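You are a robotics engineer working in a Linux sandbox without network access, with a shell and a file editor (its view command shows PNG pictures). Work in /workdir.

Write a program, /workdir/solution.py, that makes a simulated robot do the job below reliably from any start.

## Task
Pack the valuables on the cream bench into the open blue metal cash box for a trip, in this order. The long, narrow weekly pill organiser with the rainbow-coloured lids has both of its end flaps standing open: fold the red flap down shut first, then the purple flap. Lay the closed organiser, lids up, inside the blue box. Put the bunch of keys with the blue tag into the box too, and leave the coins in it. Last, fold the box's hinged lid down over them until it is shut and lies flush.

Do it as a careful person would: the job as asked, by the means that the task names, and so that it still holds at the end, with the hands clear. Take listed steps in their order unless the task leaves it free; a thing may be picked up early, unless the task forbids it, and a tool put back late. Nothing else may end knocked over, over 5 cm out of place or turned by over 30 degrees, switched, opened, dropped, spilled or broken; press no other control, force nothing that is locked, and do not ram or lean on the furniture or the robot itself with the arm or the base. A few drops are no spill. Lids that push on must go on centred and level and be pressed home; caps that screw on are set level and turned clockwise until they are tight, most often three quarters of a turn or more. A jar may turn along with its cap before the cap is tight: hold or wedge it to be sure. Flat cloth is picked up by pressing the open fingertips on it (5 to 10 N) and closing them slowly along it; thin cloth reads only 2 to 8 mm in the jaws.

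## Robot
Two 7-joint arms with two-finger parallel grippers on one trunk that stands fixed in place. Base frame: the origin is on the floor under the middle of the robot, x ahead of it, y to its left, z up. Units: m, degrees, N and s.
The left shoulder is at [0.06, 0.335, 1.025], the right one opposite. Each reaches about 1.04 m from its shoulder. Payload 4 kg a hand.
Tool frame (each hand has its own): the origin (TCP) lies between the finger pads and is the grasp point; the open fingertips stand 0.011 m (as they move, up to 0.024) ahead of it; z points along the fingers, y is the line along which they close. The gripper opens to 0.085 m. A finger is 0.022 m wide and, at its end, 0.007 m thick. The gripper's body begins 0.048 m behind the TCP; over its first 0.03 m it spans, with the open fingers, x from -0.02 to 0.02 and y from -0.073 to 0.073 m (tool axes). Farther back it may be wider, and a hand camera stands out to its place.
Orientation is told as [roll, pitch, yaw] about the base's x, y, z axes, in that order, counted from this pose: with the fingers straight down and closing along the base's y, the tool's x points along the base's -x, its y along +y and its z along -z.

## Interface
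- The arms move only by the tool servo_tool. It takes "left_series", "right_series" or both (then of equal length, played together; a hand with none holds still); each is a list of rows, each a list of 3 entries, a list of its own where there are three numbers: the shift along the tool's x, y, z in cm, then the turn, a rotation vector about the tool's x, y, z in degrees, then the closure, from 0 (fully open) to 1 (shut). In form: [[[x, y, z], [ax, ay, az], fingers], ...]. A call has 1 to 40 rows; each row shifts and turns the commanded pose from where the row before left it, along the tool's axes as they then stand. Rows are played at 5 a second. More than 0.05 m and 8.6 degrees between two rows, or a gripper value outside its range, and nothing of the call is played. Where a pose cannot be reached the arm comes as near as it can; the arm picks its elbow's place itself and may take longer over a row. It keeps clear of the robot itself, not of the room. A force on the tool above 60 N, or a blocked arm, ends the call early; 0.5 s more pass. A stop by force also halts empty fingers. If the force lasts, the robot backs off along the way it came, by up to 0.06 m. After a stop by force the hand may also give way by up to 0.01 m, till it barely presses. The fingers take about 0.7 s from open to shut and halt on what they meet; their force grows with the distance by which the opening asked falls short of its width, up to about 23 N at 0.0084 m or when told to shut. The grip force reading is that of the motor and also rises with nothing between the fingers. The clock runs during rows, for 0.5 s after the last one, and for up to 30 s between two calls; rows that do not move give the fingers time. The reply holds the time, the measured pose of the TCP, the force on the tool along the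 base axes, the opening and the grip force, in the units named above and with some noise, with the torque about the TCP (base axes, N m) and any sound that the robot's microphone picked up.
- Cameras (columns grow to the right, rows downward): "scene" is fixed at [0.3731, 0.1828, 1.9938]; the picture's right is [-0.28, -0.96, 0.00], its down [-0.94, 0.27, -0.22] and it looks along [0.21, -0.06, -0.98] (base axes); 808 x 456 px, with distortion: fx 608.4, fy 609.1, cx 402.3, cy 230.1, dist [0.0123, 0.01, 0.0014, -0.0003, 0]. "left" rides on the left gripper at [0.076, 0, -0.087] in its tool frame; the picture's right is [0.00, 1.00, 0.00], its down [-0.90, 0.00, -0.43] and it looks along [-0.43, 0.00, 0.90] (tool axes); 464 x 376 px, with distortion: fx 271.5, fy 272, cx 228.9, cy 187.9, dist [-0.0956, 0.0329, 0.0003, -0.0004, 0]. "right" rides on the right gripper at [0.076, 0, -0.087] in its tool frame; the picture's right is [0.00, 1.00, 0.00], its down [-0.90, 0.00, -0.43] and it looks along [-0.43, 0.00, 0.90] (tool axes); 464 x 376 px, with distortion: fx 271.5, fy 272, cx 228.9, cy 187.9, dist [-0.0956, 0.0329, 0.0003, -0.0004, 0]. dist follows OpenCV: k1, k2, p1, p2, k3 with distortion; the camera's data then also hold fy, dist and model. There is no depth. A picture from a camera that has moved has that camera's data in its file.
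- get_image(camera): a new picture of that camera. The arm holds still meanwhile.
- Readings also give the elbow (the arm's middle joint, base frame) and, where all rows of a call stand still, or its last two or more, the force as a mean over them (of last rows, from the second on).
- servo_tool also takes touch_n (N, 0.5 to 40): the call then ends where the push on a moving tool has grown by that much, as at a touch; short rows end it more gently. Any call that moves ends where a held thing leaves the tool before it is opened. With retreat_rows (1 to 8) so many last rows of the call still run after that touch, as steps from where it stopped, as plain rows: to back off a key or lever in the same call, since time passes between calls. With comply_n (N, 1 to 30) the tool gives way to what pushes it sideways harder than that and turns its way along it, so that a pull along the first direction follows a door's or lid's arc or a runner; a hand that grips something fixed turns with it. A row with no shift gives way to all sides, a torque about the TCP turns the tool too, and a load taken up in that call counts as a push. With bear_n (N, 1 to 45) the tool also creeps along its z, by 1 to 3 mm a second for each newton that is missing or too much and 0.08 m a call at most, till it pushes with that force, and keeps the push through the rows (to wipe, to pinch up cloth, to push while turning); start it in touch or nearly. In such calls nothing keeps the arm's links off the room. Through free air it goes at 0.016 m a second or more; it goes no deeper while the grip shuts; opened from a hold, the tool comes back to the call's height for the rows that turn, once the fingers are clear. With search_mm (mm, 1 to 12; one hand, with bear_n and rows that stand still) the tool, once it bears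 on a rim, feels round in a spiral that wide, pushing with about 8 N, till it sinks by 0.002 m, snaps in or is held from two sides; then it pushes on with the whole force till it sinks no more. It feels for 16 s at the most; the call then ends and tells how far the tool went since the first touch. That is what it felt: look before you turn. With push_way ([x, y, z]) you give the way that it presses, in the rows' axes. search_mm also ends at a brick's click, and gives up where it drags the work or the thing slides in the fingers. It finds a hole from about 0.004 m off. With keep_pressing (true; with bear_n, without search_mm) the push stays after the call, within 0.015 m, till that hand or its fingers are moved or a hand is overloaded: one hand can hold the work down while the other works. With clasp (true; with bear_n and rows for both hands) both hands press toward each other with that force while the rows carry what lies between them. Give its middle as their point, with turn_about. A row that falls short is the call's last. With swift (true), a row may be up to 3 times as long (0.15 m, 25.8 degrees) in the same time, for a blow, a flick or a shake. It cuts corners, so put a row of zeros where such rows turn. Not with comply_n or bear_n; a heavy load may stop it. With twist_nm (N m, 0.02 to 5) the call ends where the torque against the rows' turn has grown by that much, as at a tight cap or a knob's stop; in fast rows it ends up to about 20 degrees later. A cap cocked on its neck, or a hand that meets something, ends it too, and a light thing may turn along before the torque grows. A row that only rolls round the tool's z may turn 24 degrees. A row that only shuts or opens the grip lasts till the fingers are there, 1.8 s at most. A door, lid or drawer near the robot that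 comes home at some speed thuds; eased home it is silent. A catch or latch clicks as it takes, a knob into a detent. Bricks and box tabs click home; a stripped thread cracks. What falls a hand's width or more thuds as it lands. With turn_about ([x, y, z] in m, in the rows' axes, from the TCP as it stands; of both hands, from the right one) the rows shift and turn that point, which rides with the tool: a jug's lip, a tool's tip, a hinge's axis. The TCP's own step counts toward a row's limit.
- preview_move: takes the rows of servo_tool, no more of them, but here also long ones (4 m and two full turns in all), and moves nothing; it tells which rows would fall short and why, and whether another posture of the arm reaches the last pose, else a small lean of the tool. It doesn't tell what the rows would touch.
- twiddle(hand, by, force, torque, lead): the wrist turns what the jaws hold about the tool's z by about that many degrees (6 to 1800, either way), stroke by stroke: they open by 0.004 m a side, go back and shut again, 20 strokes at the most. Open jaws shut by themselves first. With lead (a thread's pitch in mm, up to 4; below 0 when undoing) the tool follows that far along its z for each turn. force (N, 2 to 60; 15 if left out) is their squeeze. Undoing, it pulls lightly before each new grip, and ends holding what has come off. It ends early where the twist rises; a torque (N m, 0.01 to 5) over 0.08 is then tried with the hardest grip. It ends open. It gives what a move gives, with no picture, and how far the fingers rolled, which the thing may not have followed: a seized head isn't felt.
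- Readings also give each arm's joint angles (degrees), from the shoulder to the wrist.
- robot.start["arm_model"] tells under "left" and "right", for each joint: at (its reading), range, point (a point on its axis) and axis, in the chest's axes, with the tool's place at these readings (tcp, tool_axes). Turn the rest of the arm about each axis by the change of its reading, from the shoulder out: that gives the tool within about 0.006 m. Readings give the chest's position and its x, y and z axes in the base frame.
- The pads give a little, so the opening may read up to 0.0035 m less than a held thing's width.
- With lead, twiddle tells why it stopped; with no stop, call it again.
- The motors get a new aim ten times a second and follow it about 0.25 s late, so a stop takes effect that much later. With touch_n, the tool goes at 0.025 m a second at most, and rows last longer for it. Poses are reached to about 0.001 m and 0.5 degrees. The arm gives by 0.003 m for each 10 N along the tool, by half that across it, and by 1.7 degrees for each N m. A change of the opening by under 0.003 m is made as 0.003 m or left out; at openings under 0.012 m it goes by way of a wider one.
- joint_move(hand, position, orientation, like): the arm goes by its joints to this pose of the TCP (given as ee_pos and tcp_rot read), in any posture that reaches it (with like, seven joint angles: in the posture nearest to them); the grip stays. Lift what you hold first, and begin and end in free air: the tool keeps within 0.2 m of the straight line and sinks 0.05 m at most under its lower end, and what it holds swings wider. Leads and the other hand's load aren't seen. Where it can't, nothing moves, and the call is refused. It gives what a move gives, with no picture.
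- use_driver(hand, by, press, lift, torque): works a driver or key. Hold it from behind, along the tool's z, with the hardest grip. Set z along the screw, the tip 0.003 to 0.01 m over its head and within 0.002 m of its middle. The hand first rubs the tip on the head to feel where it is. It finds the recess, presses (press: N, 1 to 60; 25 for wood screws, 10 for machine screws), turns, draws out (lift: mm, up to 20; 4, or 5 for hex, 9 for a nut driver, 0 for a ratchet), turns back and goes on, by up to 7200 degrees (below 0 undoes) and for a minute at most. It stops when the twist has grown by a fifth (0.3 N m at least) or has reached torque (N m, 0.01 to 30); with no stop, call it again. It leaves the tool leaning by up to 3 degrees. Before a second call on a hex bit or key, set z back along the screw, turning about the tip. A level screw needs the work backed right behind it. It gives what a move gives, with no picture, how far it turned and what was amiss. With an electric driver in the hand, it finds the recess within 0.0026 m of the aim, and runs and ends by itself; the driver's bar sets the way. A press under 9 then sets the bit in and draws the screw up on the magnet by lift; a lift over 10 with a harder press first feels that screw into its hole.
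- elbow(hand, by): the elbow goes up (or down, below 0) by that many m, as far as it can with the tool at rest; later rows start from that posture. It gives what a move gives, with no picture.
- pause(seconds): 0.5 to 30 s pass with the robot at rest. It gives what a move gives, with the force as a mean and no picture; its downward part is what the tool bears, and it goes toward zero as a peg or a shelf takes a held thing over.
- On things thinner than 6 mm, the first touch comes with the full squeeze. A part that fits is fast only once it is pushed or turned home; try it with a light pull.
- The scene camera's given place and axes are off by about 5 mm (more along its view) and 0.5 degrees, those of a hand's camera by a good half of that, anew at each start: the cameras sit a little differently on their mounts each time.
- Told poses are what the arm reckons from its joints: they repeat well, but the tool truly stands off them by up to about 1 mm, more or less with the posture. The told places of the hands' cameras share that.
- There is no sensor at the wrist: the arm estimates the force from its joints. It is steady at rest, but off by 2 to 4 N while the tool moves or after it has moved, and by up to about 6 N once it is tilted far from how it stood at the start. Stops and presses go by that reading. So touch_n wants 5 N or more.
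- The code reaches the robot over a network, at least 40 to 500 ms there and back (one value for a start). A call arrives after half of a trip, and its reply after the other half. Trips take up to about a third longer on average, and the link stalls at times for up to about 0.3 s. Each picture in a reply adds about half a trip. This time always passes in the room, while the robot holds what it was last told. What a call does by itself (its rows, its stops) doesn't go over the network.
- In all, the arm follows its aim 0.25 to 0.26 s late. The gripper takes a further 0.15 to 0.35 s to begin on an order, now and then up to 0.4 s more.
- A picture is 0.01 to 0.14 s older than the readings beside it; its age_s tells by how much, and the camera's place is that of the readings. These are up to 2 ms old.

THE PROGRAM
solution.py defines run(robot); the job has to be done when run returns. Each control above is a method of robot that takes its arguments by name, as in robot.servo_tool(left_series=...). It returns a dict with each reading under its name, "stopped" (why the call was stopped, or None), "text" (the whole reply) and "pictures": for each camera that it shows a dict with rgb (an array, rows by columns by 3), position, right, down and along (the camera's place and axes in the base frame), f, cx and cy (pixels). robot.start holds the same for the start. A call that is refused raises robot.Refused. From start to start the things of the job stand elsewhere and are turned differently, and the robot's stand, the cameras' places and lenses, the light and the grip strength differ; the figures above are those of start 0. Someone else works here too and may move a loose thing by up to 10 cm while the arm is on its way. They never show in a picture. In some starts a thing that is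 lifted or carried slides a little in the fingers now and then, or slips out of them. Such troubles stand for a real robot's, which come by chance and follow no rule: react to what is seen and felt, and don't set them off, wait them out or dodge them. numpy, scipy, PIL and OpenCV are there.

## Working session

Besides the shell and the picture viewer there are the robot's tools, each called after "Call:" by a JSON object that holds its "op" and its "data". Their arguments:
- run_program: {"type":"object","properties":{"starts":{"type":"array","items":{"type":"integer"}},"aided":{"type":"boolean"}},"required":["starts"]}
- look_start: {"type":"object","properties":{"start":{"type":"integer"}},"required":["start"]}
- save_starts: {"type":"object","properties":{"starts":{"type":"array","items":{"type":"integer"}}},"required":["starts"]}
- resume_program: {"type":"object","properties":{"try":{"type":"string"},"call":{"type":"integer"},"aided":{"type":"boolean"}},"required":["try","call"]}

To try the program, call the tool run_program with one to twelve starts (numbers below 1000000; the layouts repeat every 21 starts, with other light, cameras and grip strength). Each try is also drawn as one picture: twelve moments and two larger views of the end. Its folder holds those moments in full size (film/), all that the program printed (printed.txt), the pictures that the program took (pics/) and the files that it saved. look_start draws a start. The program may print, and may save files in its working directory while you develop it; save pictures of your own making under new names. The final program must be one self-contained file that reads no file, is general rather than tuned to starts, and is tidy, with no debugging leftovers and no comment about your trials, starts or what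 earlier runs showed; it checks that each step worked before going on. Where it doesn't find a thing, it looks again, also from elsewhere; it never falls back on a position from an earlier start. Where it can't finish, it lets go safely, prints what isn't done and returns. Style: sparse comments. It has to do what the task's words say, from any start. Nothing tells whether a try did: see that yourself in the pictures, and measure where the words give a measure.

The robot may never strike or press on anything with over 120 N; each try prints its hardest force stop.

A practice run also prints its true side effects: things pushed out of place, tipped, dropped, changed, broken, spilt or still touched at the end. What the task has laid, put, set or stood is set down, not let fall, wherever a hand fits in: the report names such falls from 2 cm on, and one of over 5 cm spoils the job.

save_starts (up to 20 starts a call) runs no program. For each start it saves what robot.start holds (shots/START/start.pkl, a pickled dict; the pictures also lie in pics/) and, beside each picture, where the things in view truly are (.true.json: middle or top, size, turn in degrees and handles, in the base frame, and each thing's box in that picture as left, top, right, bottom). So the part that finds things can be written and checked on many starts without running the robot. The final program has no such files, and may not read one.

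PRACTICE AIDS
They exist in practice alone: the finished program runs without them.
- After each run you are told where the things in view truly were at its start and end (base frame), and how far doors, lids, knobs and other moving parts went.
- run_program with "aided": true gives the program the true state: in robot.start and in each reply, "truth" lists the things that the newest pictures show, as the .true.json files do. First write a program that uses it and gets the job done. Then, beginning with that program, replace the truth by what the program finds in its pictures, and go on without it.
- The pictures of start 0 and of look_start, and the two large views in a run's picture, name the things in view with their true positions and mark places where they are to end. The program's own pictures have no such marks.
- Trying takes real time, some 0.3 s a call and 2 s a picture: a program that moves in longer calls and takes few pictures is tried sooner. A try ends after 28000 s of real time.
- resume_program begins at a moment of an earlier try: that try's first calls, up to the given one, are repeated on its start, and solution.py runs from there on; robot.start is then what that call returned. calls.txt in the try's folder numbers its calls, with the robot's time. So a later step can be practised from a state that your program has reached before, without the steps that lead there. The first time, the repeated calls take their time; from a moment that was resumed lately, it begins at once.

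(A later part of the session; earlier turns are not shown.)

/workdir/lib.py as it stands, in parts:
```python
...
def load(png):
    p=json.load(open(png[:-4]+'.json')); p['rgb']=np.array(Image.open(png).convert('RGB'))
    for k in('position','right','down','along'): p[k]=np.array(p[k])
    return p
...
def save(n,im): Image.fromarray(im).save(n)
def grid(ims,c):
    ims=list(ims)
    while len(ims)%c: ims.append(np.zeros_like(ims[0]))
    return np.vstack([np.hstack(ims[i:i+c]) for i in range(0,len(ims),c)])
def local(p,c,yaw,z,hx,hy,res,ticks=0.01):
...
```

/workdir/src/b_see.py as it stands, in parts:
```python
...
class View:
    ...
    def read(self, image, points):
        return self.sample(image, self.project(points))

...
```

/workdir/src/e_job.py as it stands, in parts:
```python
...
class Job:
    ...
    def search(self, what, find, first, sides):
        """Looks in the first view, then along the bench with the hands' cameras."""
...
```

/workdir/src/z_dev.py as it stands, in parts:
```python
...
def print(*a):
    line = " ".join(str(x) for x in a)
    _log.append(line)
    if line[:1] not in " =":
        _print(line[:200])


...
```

```bash
cd /workdir && python3 - <<'E'
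import lib,glob,numpy as np,json,re
ims=[]
for run,n in (('013_start1',3),('013_start0',1),('013_start2',2)):
    fs=sorted(glob.glob(f'runs/{run}/pics/*_right.png'))
    log=open(f'runs/{run}/log.txt').read().split('\n')
    calls=[l for l in log if 'get_image right' in l]
    nxt=[i for i,l in enumerate(log) if 'get_image right' in l]
    k=0
    for f,l,i in zip(fs[1:],calls,nxt):
        if 'find_keys' in log[i+1]+log[i+2]:
            m=re.search(r'K\[([^\]]*)\] (\S+)',l); c=[float(x) for x in m[1].split(',')]
            if k<n or (run[-1]=='1' and k==3): ims.append(lib.local(lib.load(f),c,float(m[2]),0.814,0.05,0.045,0.0002)); print(f)
            k+=1
lib.save('v/a.png',lib.grid(ims[:6],3))
E
```

```text
runs/013_start1/pics/065_right.png
runs/013_start1/pics/069_right.png
runs/013_start1/pics/090_right.png
runs/013_start1/pics/094_right.png
runs/013_start0/pics/080_right.png
runs/013_start2/pics/064_right.png
runs/013_start2/pics/068_right.png
```

View /workdir/v/a.png

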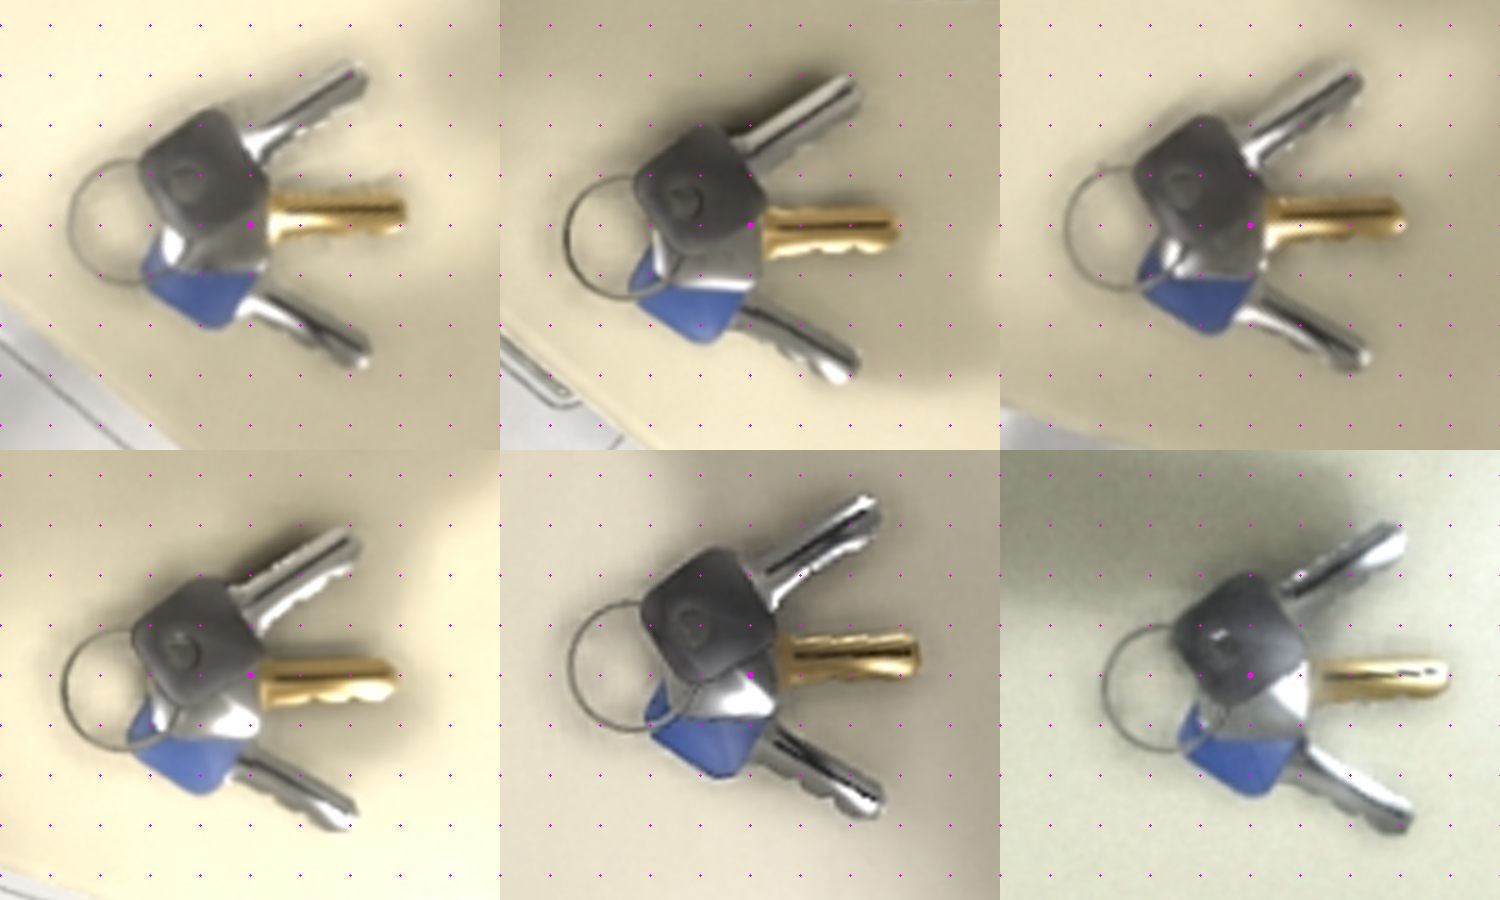

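```bash
cd /workdir; cat build.sh lg.sh; wc -l src/*; cat src/a_shapes.py
```

```text
#!/bin/sh
cd /workdir
cat src/a_*.py src/b_*.py src/c_*.py src/d_*.py src/e_*.py > solution.py
[ "$1" = dev ] && cat src/z_dev.py >> solution.py
python3 -c "import ast;ast.parse(open('solution.py').read())" && wc -l solution.py
#!/bin/sh
# lg.sh DIR FROM_PATTERN NLINES
sed -n "/$2/,\$p" runs/$1/log.txt | sed -E 's/ B\[[^ ]* [^ ]* [^ ]* [^ ]* t[0-9None]*//; s/ j \[[^]]*\]//; s/ \([0-9.]*s\)$//; s/stopped in row ([0-9]+) \([a-z]* hand\):/row\1/; s/ lid 0.0//; s/ tilt 0.0//' | grep -v "mount_error\|joint_move" | cut -c1-${4:-170} | head -${3:-60}
  171 src/a_shapes.py
  378 src/b_see.py
  290 src/c_move.py
  110 src/d_plan.py
  318 src/e_job.py
  136 src/z_dev.py
 1403 total
"""Packs the pill organiser and the keys into the cash box and shuts the box."""
import itertools
from dataclasses import dataclass, replace

import cv2
import numpy as np
from scipy import ndimage
from scipy.optimize import least_squares
from scipy.spatial.transform import Rotation

BENCH = 0.81
UP = np.array([0.0, 0.0, 1.0])
FINGERS_DOWN = np.diag([-1.0, 1.0, -1.0])
CAMERA = np.array([0.076, 0.0, -0.087])

# Organiser frame: origin under its middle, x from the red to the purple end, hinges at +y.
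CELL = 0.0297
FLAP_HINGE = np.array([0.0, 0.020, 0.025])
FLAP_OPEN = 110.0
LID_COLOURS = ("red", "orange", "yellow", "green", "teal", "sky", "purple")
ORGANISER_GRIP = 0.048

# Box frame: origin under its middle, x along its long side, hinge at +y.
BOX_HALF = np.array([0.125, 0.084])
BOX_RIM = 0.053
BOX_FLOOR = 0.004
COIN_TOP = 0.006
BOX_HINGE = np.array([0.0, 0.086, 0.054])
LID_DEPTH = 0.028
LID_OPEN = 105.0

# Keys frame: origin under the key heads, x from the ring to the blades.
KEY_HEADS = [(-0.013, 0.011), (0.0, 0.0215), (0.006, 0.019), (0.013, 0.007),
             (0.013, -0.007), (0.007, -0.018), (0.002, -0.0215), (-0.013, -0.012)]
KEY_PIVOT = np.array([-0.014, 0.0])
KEY_FAN = (-31.0, 0.0, 31.0)
KEYS_WIDTH, KEYS_LENGTH = 0.037, 0.070

# Hue, its spread and the least saturation.
COLOURS = {"red": (0, 14, 0.3), "orange": (27, 12, 0.35), "yellow": (50, 12, 0.33),
           "green": (122, 30, 0.2), "teal": (175, 20, 0.2), "sky": (209, 14, 0.3),
           "purple": (275, 28, 0.17), "blue": (222, 22, 0.2)}


def turn(axis, degrees):
    axis = np.asarray(axis, float)
    return Rotation.from_rotvec(axis / np.linalg.norm(axis) * np.radians(degrees)).as_matrix()


def spin(degrees):
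    c, s = np.cos(np.radians(degrees)), np.sin(np.radians(degrees))
    return np.array([[c, -s, 0.0], [s, c, 0.0], [0.0, 0.0, 1.0]])


def heading(vector):
    return float(np.degrees(np.arctan2(vector[1], vector[0])))


def wrap(degrees):
    return (degrees + 180.0) % 360.0 - 180.0


def angle_between(a, b):
    return float(np.degrees(np.arccos(np.clip((np.trace(a.T @ b) - 1) / 2, -1, 1))))


@dataclass(frozen=True)
class Frame:
    p: np.ndarray
    R: np.ndarray

    @staticmethod
    def flat(x, y, yaw, z=BENCH):
        return Frame(np.array([x, y, z], float), spin(yaw))

    def __call__(self, points):
        return np.asarray(points, float) @ self.R.T + self.p

    def __matmul__(self, other):
        return Frame(self(other.p), self.R @ other.R)

    def local(self, points):
        return (np.asarray(points, float) - self.p) @ self.R

    def inverse(self):
        return Frame(-self.p @ self.R, self.R.T)

    def shifted(self, by):
        return Frame(self.p + by, self.R)

    def near(self, other, metres, degrees):
        return np.linalg.norm(self.p - other.p) < metres and angle_between(self.R, other.R) < degrees

    @property
    def yaw(self):
        return heading(self.R[:, 0])

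    @property
    def tilt(self):
        return float(np.degrees(np.arccos(np.clip(self.R[2, 2], -1, 1))))


def hinged(pivot, degrees):
    """Frame of a lid that is opened about a hinge along x; the lid extends along its -y."""
    c, s = np.cos(np.radians(degrees)), np.sin(np.radians(degrees))
    return Frame(pivot, np.array([[1.0, 0.0, 0.0], [0.0, c, s], [0.0, -s, c]]))


def corners(xs, ys, zs):
    return np.array(list(itertools.product(xs, ys, zs)), float)


def rounded(levels, radius=0.008):
    """Vertices of the box's rounded outline at each (height, inset)."""
    points = []
    for (z, inset), a in itertools.product(levels, np.radians([0, 45, 90])):
        corner = BOX_HALF - radius + (radius - inset) * np.array([np.cos(a), np.sin(a)])
        points += [(sx * corner[0], sy * corner[1], z) for sx in (-1, 1) for sy in (-1, 1)]
    return np.array(points)


BASE_SHAPE = rounded([(0.0, 0.005), (0.006, 0.0), (BOX_RIM, 0.0)])
LID_SHAPE = rounded([(0.0, 0.0), (LID_DEPTH - 0.010, 0.0), (LID_DEPTH - 0.002, 0.007)]) - [0, BOX_HINGE[1], 0]
FLAP_SHAPE = corners((-0.014, 0.014), (-0.048, 0.0), (-0.002, 0.0005))


def box_parts(lid_angle):
    return [("blue", BASE_SHAPE), ("blue", hinged(BOX_HINGE, lid_angle)(LID_SHAPE))]


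def flap_frame(cell, degrees):
    return hinged(FLAP_HINGE + [(cell - 3) * CELL, 0, 0], degrees)


def organiser_parts(cells):
    return [(LID_COLOURS[i], flap_frame(i, 0.0)(FLAP_SHAPE)) for i in cells]


def tip_ahead(width):
    """How far the fingertips stand ahead of the TCP at this opening."""
    return np.sqrt(0.05715 ** 2 - (width / 2 - 0.0055) ** 2) - 0.0326


def fingertips(width):
    return corners((-0.011, 0.011), (-width / 2 - 0.007, width / 2 + 0.007), (tip_ahead(width),))


def finger_balls(width):
    tip, half = tip_ahead(width), width / 2
    balls = []
    for side in (-1, 1):
        for x in (-0.005, 0.005):
            balls.append((x, side * (half + 0.004), tip - 0.005, 0.0055))
            balls += [(x, side * (half + 0.007), tip - back, 0.007) for back in (0.013, 0.023, 0.033)]
        knuckle = np.array([side * (half + 0.018), tip - 0.054])
        root = np.array([side * (0.050 + 0.06 * width), -0.072 - 0.15 * width])
        balls += [(0.0, *(knuckle + t * (root - knuckle)), 0.016) for t in (0.0, 0.33, 0.67, 1.0)]
        balls.append((0.0, side * (half + 0.006), tip - 0.047, 0.012))
    return np.array(balls + [(0.0, y, -0.07, 0.022) for y in (-0.02, 0.0, 0.02)])


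WRIST_BALLS = np.array(
    [(0.0, 0.0, -back, 0.041) for back in (0.11, 0.14, 0.17, 0.20, 0.235, 0.27)]
    + [(0.0, 0.0, -0.31, 0.055), (0.083, 0.0, -0.098, 0.024), (0.055, 0.0, -0.112, 0.014)]
    + [(-0.04, 0.0, -back, 0.02) for back in (0.09, 0.113)]
    + [(0.06, y, -0.147, 0.025) for y in (-0.028, 0.0, 0.028)])


def hand_balls(width):
    """Balls (x, y, z, radius) in the tool frame that cover the hand, its camera and the wrist."""
    return np.vstack([finger_balls(width), WRIST_BALLS])
```

```bash
cd /workdir; cat src/b_see.py
```

```text
class Grid:
    """Square cells on the bench's plane; rows run along x, columns along y."""

    def __init__(self, low, high, cell):
        self.low, self.cell = np.array(low, float), cell
        self.x, self.y = np.meshgrid(*(np.arange(a, b, cell) for a, b in zip(low, high)), indexing="ij")

    @staticmethod
    def around(point, reach, cell):
        return Grid(point[:2] - reach, point[:2] + reach, cell)

    def points(self, z):
        return np.stack([self.x, self.y, np.full_like(self.x, z)], -1)

    def place(self, index):
        return self.low + self.cell * np.asarray(index, float)


def work_area(cell):
    return Grid((0.42, -0.8), (1.0, 0.8), cell)


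class View:
    """One picture with its camera; `seen` is 0 where the hand's own fingers hide the room."""

    def __init__(self, picture, tool=None, width=None):
        self.camera = picture
        self.rgb = np.asarray(picture["rgb"], np.float32) / 255
        self.eye = np.asarray(picture["position"], float)
        self.axes = np.array([picture[k] for k in ("right", "down", "along")], float)
        self.hsv = cv2.cvtColor(cv2.GaussianBlur(self.rgb, (0, 0), 0.6), cv2.COLOR_RGB2HSV)
        self.seen = np.ones(self.rgb.shape[:2], np.float32)
        self.tints = {}
        if tool is not None:
            balls = finger_balls(width)
            centres = tool(balls[:, :3])
            sizes = picture["f"] * (balls[:, 3] + 0.002) / ((centres - self.eye) @ self.axes[2])
            for (u, v), size in zip(self.project(centres), sizes):
                cv2.circle(self.seen, (int(u), int(v)), int(size), 0.0, -1)

    def project(self, points):
        local = (np.asarray(points, float) - self.eye) @ self.axes.T
        depth = np.maximum(local[..., 2], 1e-3)
        x, y = np.clip(local[..., 0] / depth, -2, 2), np.clip(local[..., 1] / depth, -2, 2)
        k1, k2, p1, p2, k3 = self.camera.get("dist", np.zeros(5))
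        r = x * x + y * y
        gain = np.maximum(1 + r * (k1 + r * (k2 + r * k3)), 0.6)
        u = x * gain + 2 * p1 * x * y + p2 * (r + 2 * x * x)
        v = y * gain + p1 * (r + 2 * y * y) + 2 * p2 * x * y
        c = self.camera
        return np.stack([c["cx"] + c["f"] * u, c["cy"] + c.get("fy", c["f"]) * v], -1)

    def on_level(self, pixel, z):
        c = self.camera
        ray = np.array([(pixel[0] - c["cx"]) / c["f"], (pixel[1] - c["cy"]) / c["f"], 1.0]) @ self.axes
        return self.eye + ray * (z - self.eye[2]) / ray[2]

    def pixels_per_metre(self, point):
        return self.camera["f"] / np.linalg.norm(point - self.eye)

    def tint(self, colour):
        if colour not in self.tints:
            hue, spread, least = COLOURS[colour]
            h, s, v = cv2.split(self.hsv)
            match = np.clip(1.4 * np.exp(-(wrap(h - hue) / spread) ** 2), 0, 1)
            self.tints[colour] = match * np.clip((s - least) / 0.2, 0, 1) * np.clip((v - 0.05) / 0.05, 0, 1)
        return self.tints[colour]

    @staticmethod
    def sample(image, pixels):
        pixels = np.asarray(pixels, np.float32)
        rows = pixels if pixels.ndim == 3 else pixels[None]
        values = cv2.remap(image, rows[..., 0], rows[..., 1], cv2.INTER_LINEAR)
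        return values if pixels.ndim == 3 else values[0]

    def read(self, image, points):
        return self.sample(image, self.project(points))

    def silhouette(self, frame, parts):
        mask = np.zeros(self.seen.shape, np.uint8)
        for _, shape in parts:
            hull = cv2.convexHull(self.project(frame(shape)).astype(np.float32))
            cv2.fillConvexPoly(mask, np.round(hull).astype(np.int32), 1)
        return mask

    def outline(self, vertices, count):
        """Points on the contour of a convex body as (first vertex, second vertex, share between them)."""
        rays = vertices - self.eye
        ahead = rays.mean(0) / np.linalg.norm(rays.mean(0))
        across = np.cross(self.axes[1], ahead)
        flat = np.stack([rays @ across, rays @ np.cross(ahead, across)], -1)
        flat /= np.maximum(rays @ ahead, 0.01)[:, None]
        first = cv2.convexHull(flat.astype(np.float32), returnPoints=False)[:, 0]
        second = np.roll(first, -1)
        ends = np.concatenate([[0], np.cumsum(np.linalg.norm(flat[second] - flat[first], axis=1))])
        stops = (np.arange(count) + 0.5) / count * ends[-1]
        side = np.searchsorted(ends, stops) - 1
        return first[side], second[side], ((stops - ends[side]) / np.diff(ends)[side])[:, None]


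def find_edges(view, frame, parts, reach, count):
    """Seeks the edge of each part's colour across its expected contour, `reach` metres either way."""
    found, sought = [], 0
    for index, (colour, shape) in enumerate(parts):
        vertices = frame(shape)
        first, second, share = view.outline(vertices, count)
        points = vertices[first] + share * (vertices[second] - vertices[first])
        pixels = view.project(points)
        along = view.project(points + 0.01 * (vertices[second] - vertices[first])) - pixels
        normals = np.stack([along[:, 1], -along[:, 0]], -1) / (np.linalg.norm(along, axis=1)[:, None] + 1e-9)
        span = int(np.clip(reach * view.pixels_per_metre(vertices.mean(0)), 2, 40)) + 2
        steps = np.arange(-span, span + 0.1, 0.5)
        lines = pixels[:, None] + steps[None, :, None] * normals[:, None]
        usable = view.sample(view.seen, lines).min(1) > 0.9
        twins = [part for i, part in enumerate(parts) if i != index and part[0] == colour]
        if twins:
            covered = view.silhouette(frame, twins)
            usable &= view.sample(covered, pixels[:, None] + normals[:, None] * [[0], [2], [5]]).max(1) == 0
        profile = view.sample(view.tint(colour), lines)
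        drop = (profile[:, :-8] + profile[:, 1:-7] + profile[:, 2:-6]
                - profile[:, 6:-2] - profile[:, 7:-1] - profile[:, 8:]) / 3
        steps = steps[4:-4]
        best = np.argmax(drop * (1 - 0.3 * (steps / span) ** 2), 1)
        colours = view.sample(view.rgb, lines)
        change = np.linalg.norm(colours[:, 5:-3] - colours[:, 3:-5], axis=2)
        weight = change ** 2 * (np.abs(steps - steps[best][:, None] - 0.5) <= 2) + 1e-9
        bloom = 0.5 if colour == "blue" else 0.0
        targets = pixels + normals * ((weight @ steps) / weight.sum(1) + bloom)[:, None]
        good = usable & (drop[np.arange(count), best] > 0.3)
        found.append((first[good], second[good], share[good], targets[good], normals[good]))
        sought += usable.sum()
    return found, sought


@dataclass(frozen=True)
class Sighting:
    frame: Frame
    quality: float
    lid: float = 0.0


LYING = (0.05, 0.05, 1e-5, 1e-4, 1e-4, 0.5, 1e-2)
PROPPED = (0.05, 0.05, 0.01, 0.2, 0.2, 0.5, 1e-2)


def fit(view, guess, parts_at, freedom, reaches, count):
    """Fits pose and lid angle to the picture; `freedom` is the spread allowed to each of the seven."""
    def posed(values):
        change = values * freedom
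        frame = Frame(guess.frame.p + change[:3], Rotation.from_rotvec(change[3:6]).as_matrix() @ guess.frame.R)
        return frame, guess.lid + change[6]

    def misses(values):
        frame, lid = posed(values)
        rows = []
        for (_, shape), (first, second, share, targets, normals) in zip(parts_at(lid), edges):
            points = frame(shape[first] + share * (shape[second] - shape[first]))
            rows.append(((view.project(points) - targets) * normals).sum(1))
        return np.concatenate(rows)

    values, scale = np.zeros(7), view.pixels_per_metre(guess.frame.p)
    for reach in reaches:
        frame, lid = posed(values)
        edges, sought = find_edges(view, frame, parts_at(lid), reach, count)
        if sum(len(e[0]) for e in edges) < 15:
            return replace(guess, quality=0.0)
        values = least_squares(lambda v: np.concatenate([misses(v), 0.7 * v]), values, loss="cauchy",
                               f_scale=max(0.7, 0.25 * reach * scale), max_nfev=15).x
    frame, lid = posed(values)
    agreeing = np.sum(np.abs(misses(values)) < max(1.3, 0.0018 * scale))
    return Sighting(frame, float(agreeing / max(sought, 60)), lid)


def fit_organiser(view, frame, cells=range(1, 6), freedom=LYING):
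    parts = organiser_parts(cells)
    return fit(view, Sighting(frame, 0.0), lambda _: parts, freedom, (0.012, 0.007, 0.004, 0.003), 28)


def fit_box(view, guess, lid_freedom=0.01):
    """The height is left a little free to take up the camera's own error, then put back on the bench."""
    slack = 0.008 * np.linalg.norm(guess.frame.p - view.eye)
    freedom = (0.05, 0.05, slack, 1e-4, 1e-4, 0.5, lid_freedom)
    box = fit(view, guess, box_parts, freedom, (0.02, 0.012, 0.006, 0.004), 110)
    return replace(box, frame=Frame.flat(*box.frame.p[:2], box.frame.yaw))


def mount_error(view, tool, width):
    """How far a hand's camera sits off its told place (tool axes), from where it shows the open pads."""
    edge = np.array([(0.0097, 0.006, 0), (0.0097, 0, 0), (-0.0097, 0, 0), (-0.0097, 0, -0.028)])
    edge += [0, width / 2 - 0.0007, tip_ahead(width) - 0.0018]
    points, normals = [], []
    for side, (a, b) in itertools.product((-1, 1), zip(edge, edge[1:])):
        line = np.linspace(a, b, 14)[1:-1] * [1, side, 1]
        u, v = np.diff(view.project(tool(line[[0, -1]])), axis=0)[0]
        points.append(line)
        normals.append(np.tile(side * np.array([-v, u]) / np.hypot(u, v), (len(line), 1)))
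    points, normals, error = np.vstack(points), np.vstack(normals), np.zeros(3)
    for reach, gap in ((0.011, 2.5), (0.003, 1.5), (0.0008, 1.0)):
        errors = error + corners(*[np.linspace(-reach, reach, 15)] * 3)
        pixels = view.project(tool(points - errors[:, None]))
        pad, room = (view.sample(view.rgb, pixels + sign * gap * normals) for sign in (-1, 1))
        dark_grey = np.clip(1 - np.ptp(pad, axis=2) / 0.3, 0, 1) * np.clip(1.5 - pad.max(2) / 0.5, 0, 1)
        contrast = np.sqrt(np.linalg.norm(room - pad, axis=2)) * dark_grey
        error = errors[np.argmax(contrast.mean(1))]
    return error, contrast.mean(1).max()


def row_of_lids(view, z):
    """The likeliest place on one level for the five middle lids in their order of colours."""
    grid = work_area(0.003)
    pixels = view.project(grid.points(z))
    maps = [np.sqrt(cv2.blur(view.sample(view.tint(c), pixels), (9, 9)).clip(0)) for c in LID_COLOURS[1:6]]
    best = (0.0, None)
    for yaw in range(0, 360, 5):
        step = spin(yaw)[:2, 0] * CELL / grid.cell
        votes = np.sort([ndimage.shift(m, np.round((2 - i) * step), order=0) for i, m in enumerate(maps)], 0)
        score = (votes.sum(0) + votes[1] - votes[4]) / 5
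        index = np.unravel_index(np.argmax(score), score.shape)
        if score[index] > best[0]:
            centre = grid.place(index) + 0.004 * spin(yaw)[:2, 1]
            best = (float(score[index]), Frame.flat(*centre, yaw, z - FLAP_HINGE[2]))
    return best


def find_organiser(view, floor=BENCH):
    score, frame = row_of_lids(view, floor + FLAP_HINGE[2])
    if score < 0.35:
        return None
    sighting = fit_organiser(view, frame)
    return sighting if sighting.quality > 0.4 else None


def flap_angle(view, frame, cell):
    """The angle at which an end flap best covers the patch of its colour, or None where it is not seen."""
    angles = (0, 35, 70, FLAP_OPEN)
    masks = np.array([view.silhouette(frame @ flap_frame(cell, a), [(None, FLAP_SHAPE)]) * view.seen > 0 for a in angles])
    coloured = (view.tint(LID_COLOURS[cell]) > 0.3) & masks.any(0)
    overlap = (masks & coloured).sum((1, 2)) / ((masks | coloured).sum((1, 2)) + 20)
    return angles[int(np.argmax(overlap))] if overlap.max() > 0.35 else None


def find_box(view):
    blue = ((view.tint("blue") > 0.5) & (view.seen > 0)).astype(np.uint8)
    count, labels, stats, centres = cv2.connectedComponentsWithStats(
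        cv2.morphologyEx(blue, cv2.MORPH_CLOSE, np.ones((7, 7), np.uint8)))
    guesses = []
    for label in range(1, count):
        middle = view.on_level(centres[label], BENCH + 0.07)
        area = stats[label, cv2.CC_STAT_AREA] / view.pixels_per_metre(middle) ** 2
        if area < 0.015 or not (0.35 < middle[0] < 1.0 and abs(middle[1]) < 0.8):
            continue
        blob = ndimage.binary_fill_holes(labels == label)
        for lid, yaw in itertools.product((LID_OPEN, 0.0), range(0, 360, 10)):
            frame, parts = Frame.flat(*middle[:2], yaw), box_parts(lid)
            for _ in range(2):
                m = cv2.moments(view.silhouette(frame, parts), True)
                drawn = np.array([m["m10"], m["m01"]]) / max(m["m00"], 1)
                frame = frame.shifted(middle - view.on_level(drawn, BENCH + 0.07))
            mask = view.silhouette(frame, parts) * view.seen > 0
            guesses.append(Sighting(frame, (mask & blob).sum() / (mask | blob).sum(), lid))
    guesses.sort(key=lambda g: -g.quality)
    best = max((fit_box(view, g) for g in guesses[:5]), key=lambda s: s.quality, default=None)
    return best if best and best.quality > 0.5 else None


def keys_pattern(yaw, cell):
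    size, fine = 2 * int(0.052 / cell) + 1, 4
    image = np.zeros((size * fine, size * fine), np.float32)

    def spots(points):
        turned = np.asarray(points) @ spin(yaw)[:2, :2].T
        return np.round(turned[:, ::-1] / cell * fine + (size * fine - 1) / 2).astype(np.int32)

    ring = KEY_PIVOT + 0.0125 * np.array([spin(a)[:2, 0] for a in range(0, 360, 20)])
    cv2.polylines(image, [spots(ring)], True, 0.5, max(1, int(0.002 / cell * fine)))
    for angle in KEY_FAN:
        blade = np.array([(0.025, -0.004), (0.054, -0.0035), (0.054, 0.0035), (0.025, 0.004)])
        cv2.fillPoly(image, [spots(KEY_PIVOT + blade @ spin(angle)[:2, :2].T)], 0.7)
    cv2.fillPoly(image, [spots(KEY_HEADS)], 1.0)
    return cv2.resize(image, (size, size), interpolation=cv2.INTER_AREA)


def match_keys(marks, known, grid, yaws, floor, count):
    """The best places for the keys' pattern in a top view of marks, by weighted correlation."""
    def gather(image, kernel):
        return cv2.filter2D(image, -1, kernel, borderType=cv2.BORDER_CONSTANT)

    blur, scores = 0.0012 / grid.cell, []
    marks = cv2.GaussianBlur(marks, (0, 0), blur)
    for yaw in yaws:
        pattern = cv2.GaussianBlur(keys_pattern(yaw, grid.cell), (0, 0), blur)
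        near = (ndimage.distance_transform_edt(pattern < 0.2) * grid.cell < 0.014).astype(np.float32)
        n = gather(known, near) + 1e-3
        m, t = gather(known * marks, near), gather(known, pattern)
        shared = gather(known * marks, pattern) - m * t / n
        spread = ((gather(known * marks ** 2, near) - m * m / n + 0.01 * n)
                  * (gather(known, pattern ** 2) - t * t / n).clip(1e-3))
        scores.append(shared / np.sqrt(spread.clip(1e-6)) * np.clip((t / pattern.sum() - 0.4) / 0.4, 0, 1))
    which, score, found = np.argmax(scores, 0), np.max(scores, 0), []
    for _ in range(count):
        index = np.unravel_index(np.argmax(score), score.shape)
        x, y = grid.place(index)
        found.append(Sighting(Frame.flat(x, y, yaws[which[index]], floor), float(score[index])))
        score[np.hypot(grid.x - x, grid.y - y) < 0.06] = -1
    return found


def keys_on_bench(view, grid, hidden, yaws, count):
    pixels = view.project(grid.points(BENCH + 0.004))
    top = view.sample(view.rgb, pixels)
    known = (view.sample(view.seen * (1 - hidden), pixels) > 0.9).astype(np.float32)
    small = cv2.resize(top, None, fx=grid.cell / 0.005, fy=grid.cell / 0.005, interpolation=cv2.INTER_AREA)
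    ground = cv2.morphologyEx(cv2.medianBlur(small, 3), cv2.MORPH_CLOSE, np.ones((11, 11), np.uint8))
    ratio = top / (cv2.resize(ground, top.shape[1::-1]) + 0.02)
    hue, saturation, _ = cv2.split(cv2.cvtColor(top, cv2.COLOR_RGB2HSV))
    gaudy = np.clip((saturation - 0.45) / 0.15, 0, 1) * (np.abs(wrap(hue - 40)) > 18) * (np.abs(hue - 225) > 30)
    marks = np.clip((1 - ratio.min(2) - 0.1) / 0.45, 0, 1) * (1 - gaudy)
    return match_keys(marks.astype(np.float32), known, grid, yaws, BENCH, count)


def box_mask(view, box):
    if box is None:
        return np.zeros(view.seen.shape, np.float32)
    mask = view.silhouette(box.frame, box_parts(box.lid))
    margin = 2 * int(0.004 * view.pixels_per_metre(box.frame.p)) + 3
    return cv2.dilate(mask, np.ones((margin, margin), np.uint8)).astype(np.float32)


def search_keys(view, box, clutter):
    grid = Grid((clutter.line - 0.36, -0.8), (clutter.line + 0.05, 0.8), 0.0025)
    guesses = keys_on_bench(view, grid, box_mask(view, box), np.arange(0, 360, 15), 6)
    return [g.frame for g in guesses if g.quality > 0.6 and clutter.distance(g.frame.p) > 0.01]


def find_keys(view, box, near):
    hidden = box_mask(view, box)
    rough = keys_on_bench(view, Grid.around(near, 0.17, 0.002), hidden, np.arange(0, 360, 10), 4)
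    fine = [keys_on_bench(view, Grid.around(r.frame.p, 0.065, 0.001), hidden, r.frame.yaw + np.arange(-8, 9, 2), 1)[0]
            for r in rough if r.quality > max(0.6, rough[0].quality - 0.1)]
    return max((f for f in fine if f.quality > 0.7), key=lambda f: f.quality, default=None)


def find_keys_in_box(view, box):
    grid = Grid.around(box.frame.p, 0.15, 0.002)
    points = grid.points(BENCH + COIN_TOP + 0.003)
    pixels = view.project(points)
    inside = (np.abs(box.frame.local(points)[..., :2]) < BOX_HALF - 0.005).all(-1)
    hue, saturation, _ = np.moveaxis(view.sample(view.hsv, pixels), -1, 0)
    known = inside & (view.sample(view.seen, pixels) > 0.9) & ~((saturation > 0.5) & (np.abs(hue - 225) > 25))
    marks = np.clip((0.5 - saturation) / 0.2, 0, 1)
    best = match_keys(marks.astype(np.float32), known.astype(np.float32), grid, np.arange(0, 360, 10),
                      BENCH + COIN_TOP, 1)[0]
    return best if best.quality > 0.5 else None


class Clutter:
    """Where other things stand: whatever is strongly coloured, and all behind the line where their row begins."""

    def __init__(self, view, box, organiser):
        self.grid = grid = work_area(0.005)
        hidden = box_mask(view, box)
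        if organiser is not None:
            hidden += view.silhouette(organiser, [(None, corners((-0.12, 0.12), (-0.04, 0.055), (0, 0.075)))])
        coloured = (view.hsv[..., 1] > 0.42) & (view.hsv[..., 2] > 0.15) & (hidden == 0)
        things = view.read(coloured.astype(np.float32), grid.points(BENCH + 0.02)) > 0.5
        things = ndimage.binary_opening(things & (grid.x > box.frame.p[0] - 0.03), np.ones((4, 4)))
        columns = things.any(0) & (np.abs(grid.y[0]) < 0.55)
        fronts = grid.x[np.argmax(things, 0), 0][columns]
        self.line = float(np.percentile(fronts, 20)) if columns.sum() > 10 else box.frame.p[0] + 0.15
        things |= grid.x > self.line
        self.field = grid.cell * (ndimage.distance_transform_edt(~things) - ndimage.distance_transform_edt(things))

    def distance(self, points):
        index = np.round((points[..., :2] - self.grid.low) / self.grid.cell).astype(int)
        index = np.clip(index, 0, np.array(self.field.shape) - 1)
        return self.field[index[..., 0], index[..., 1]]
```

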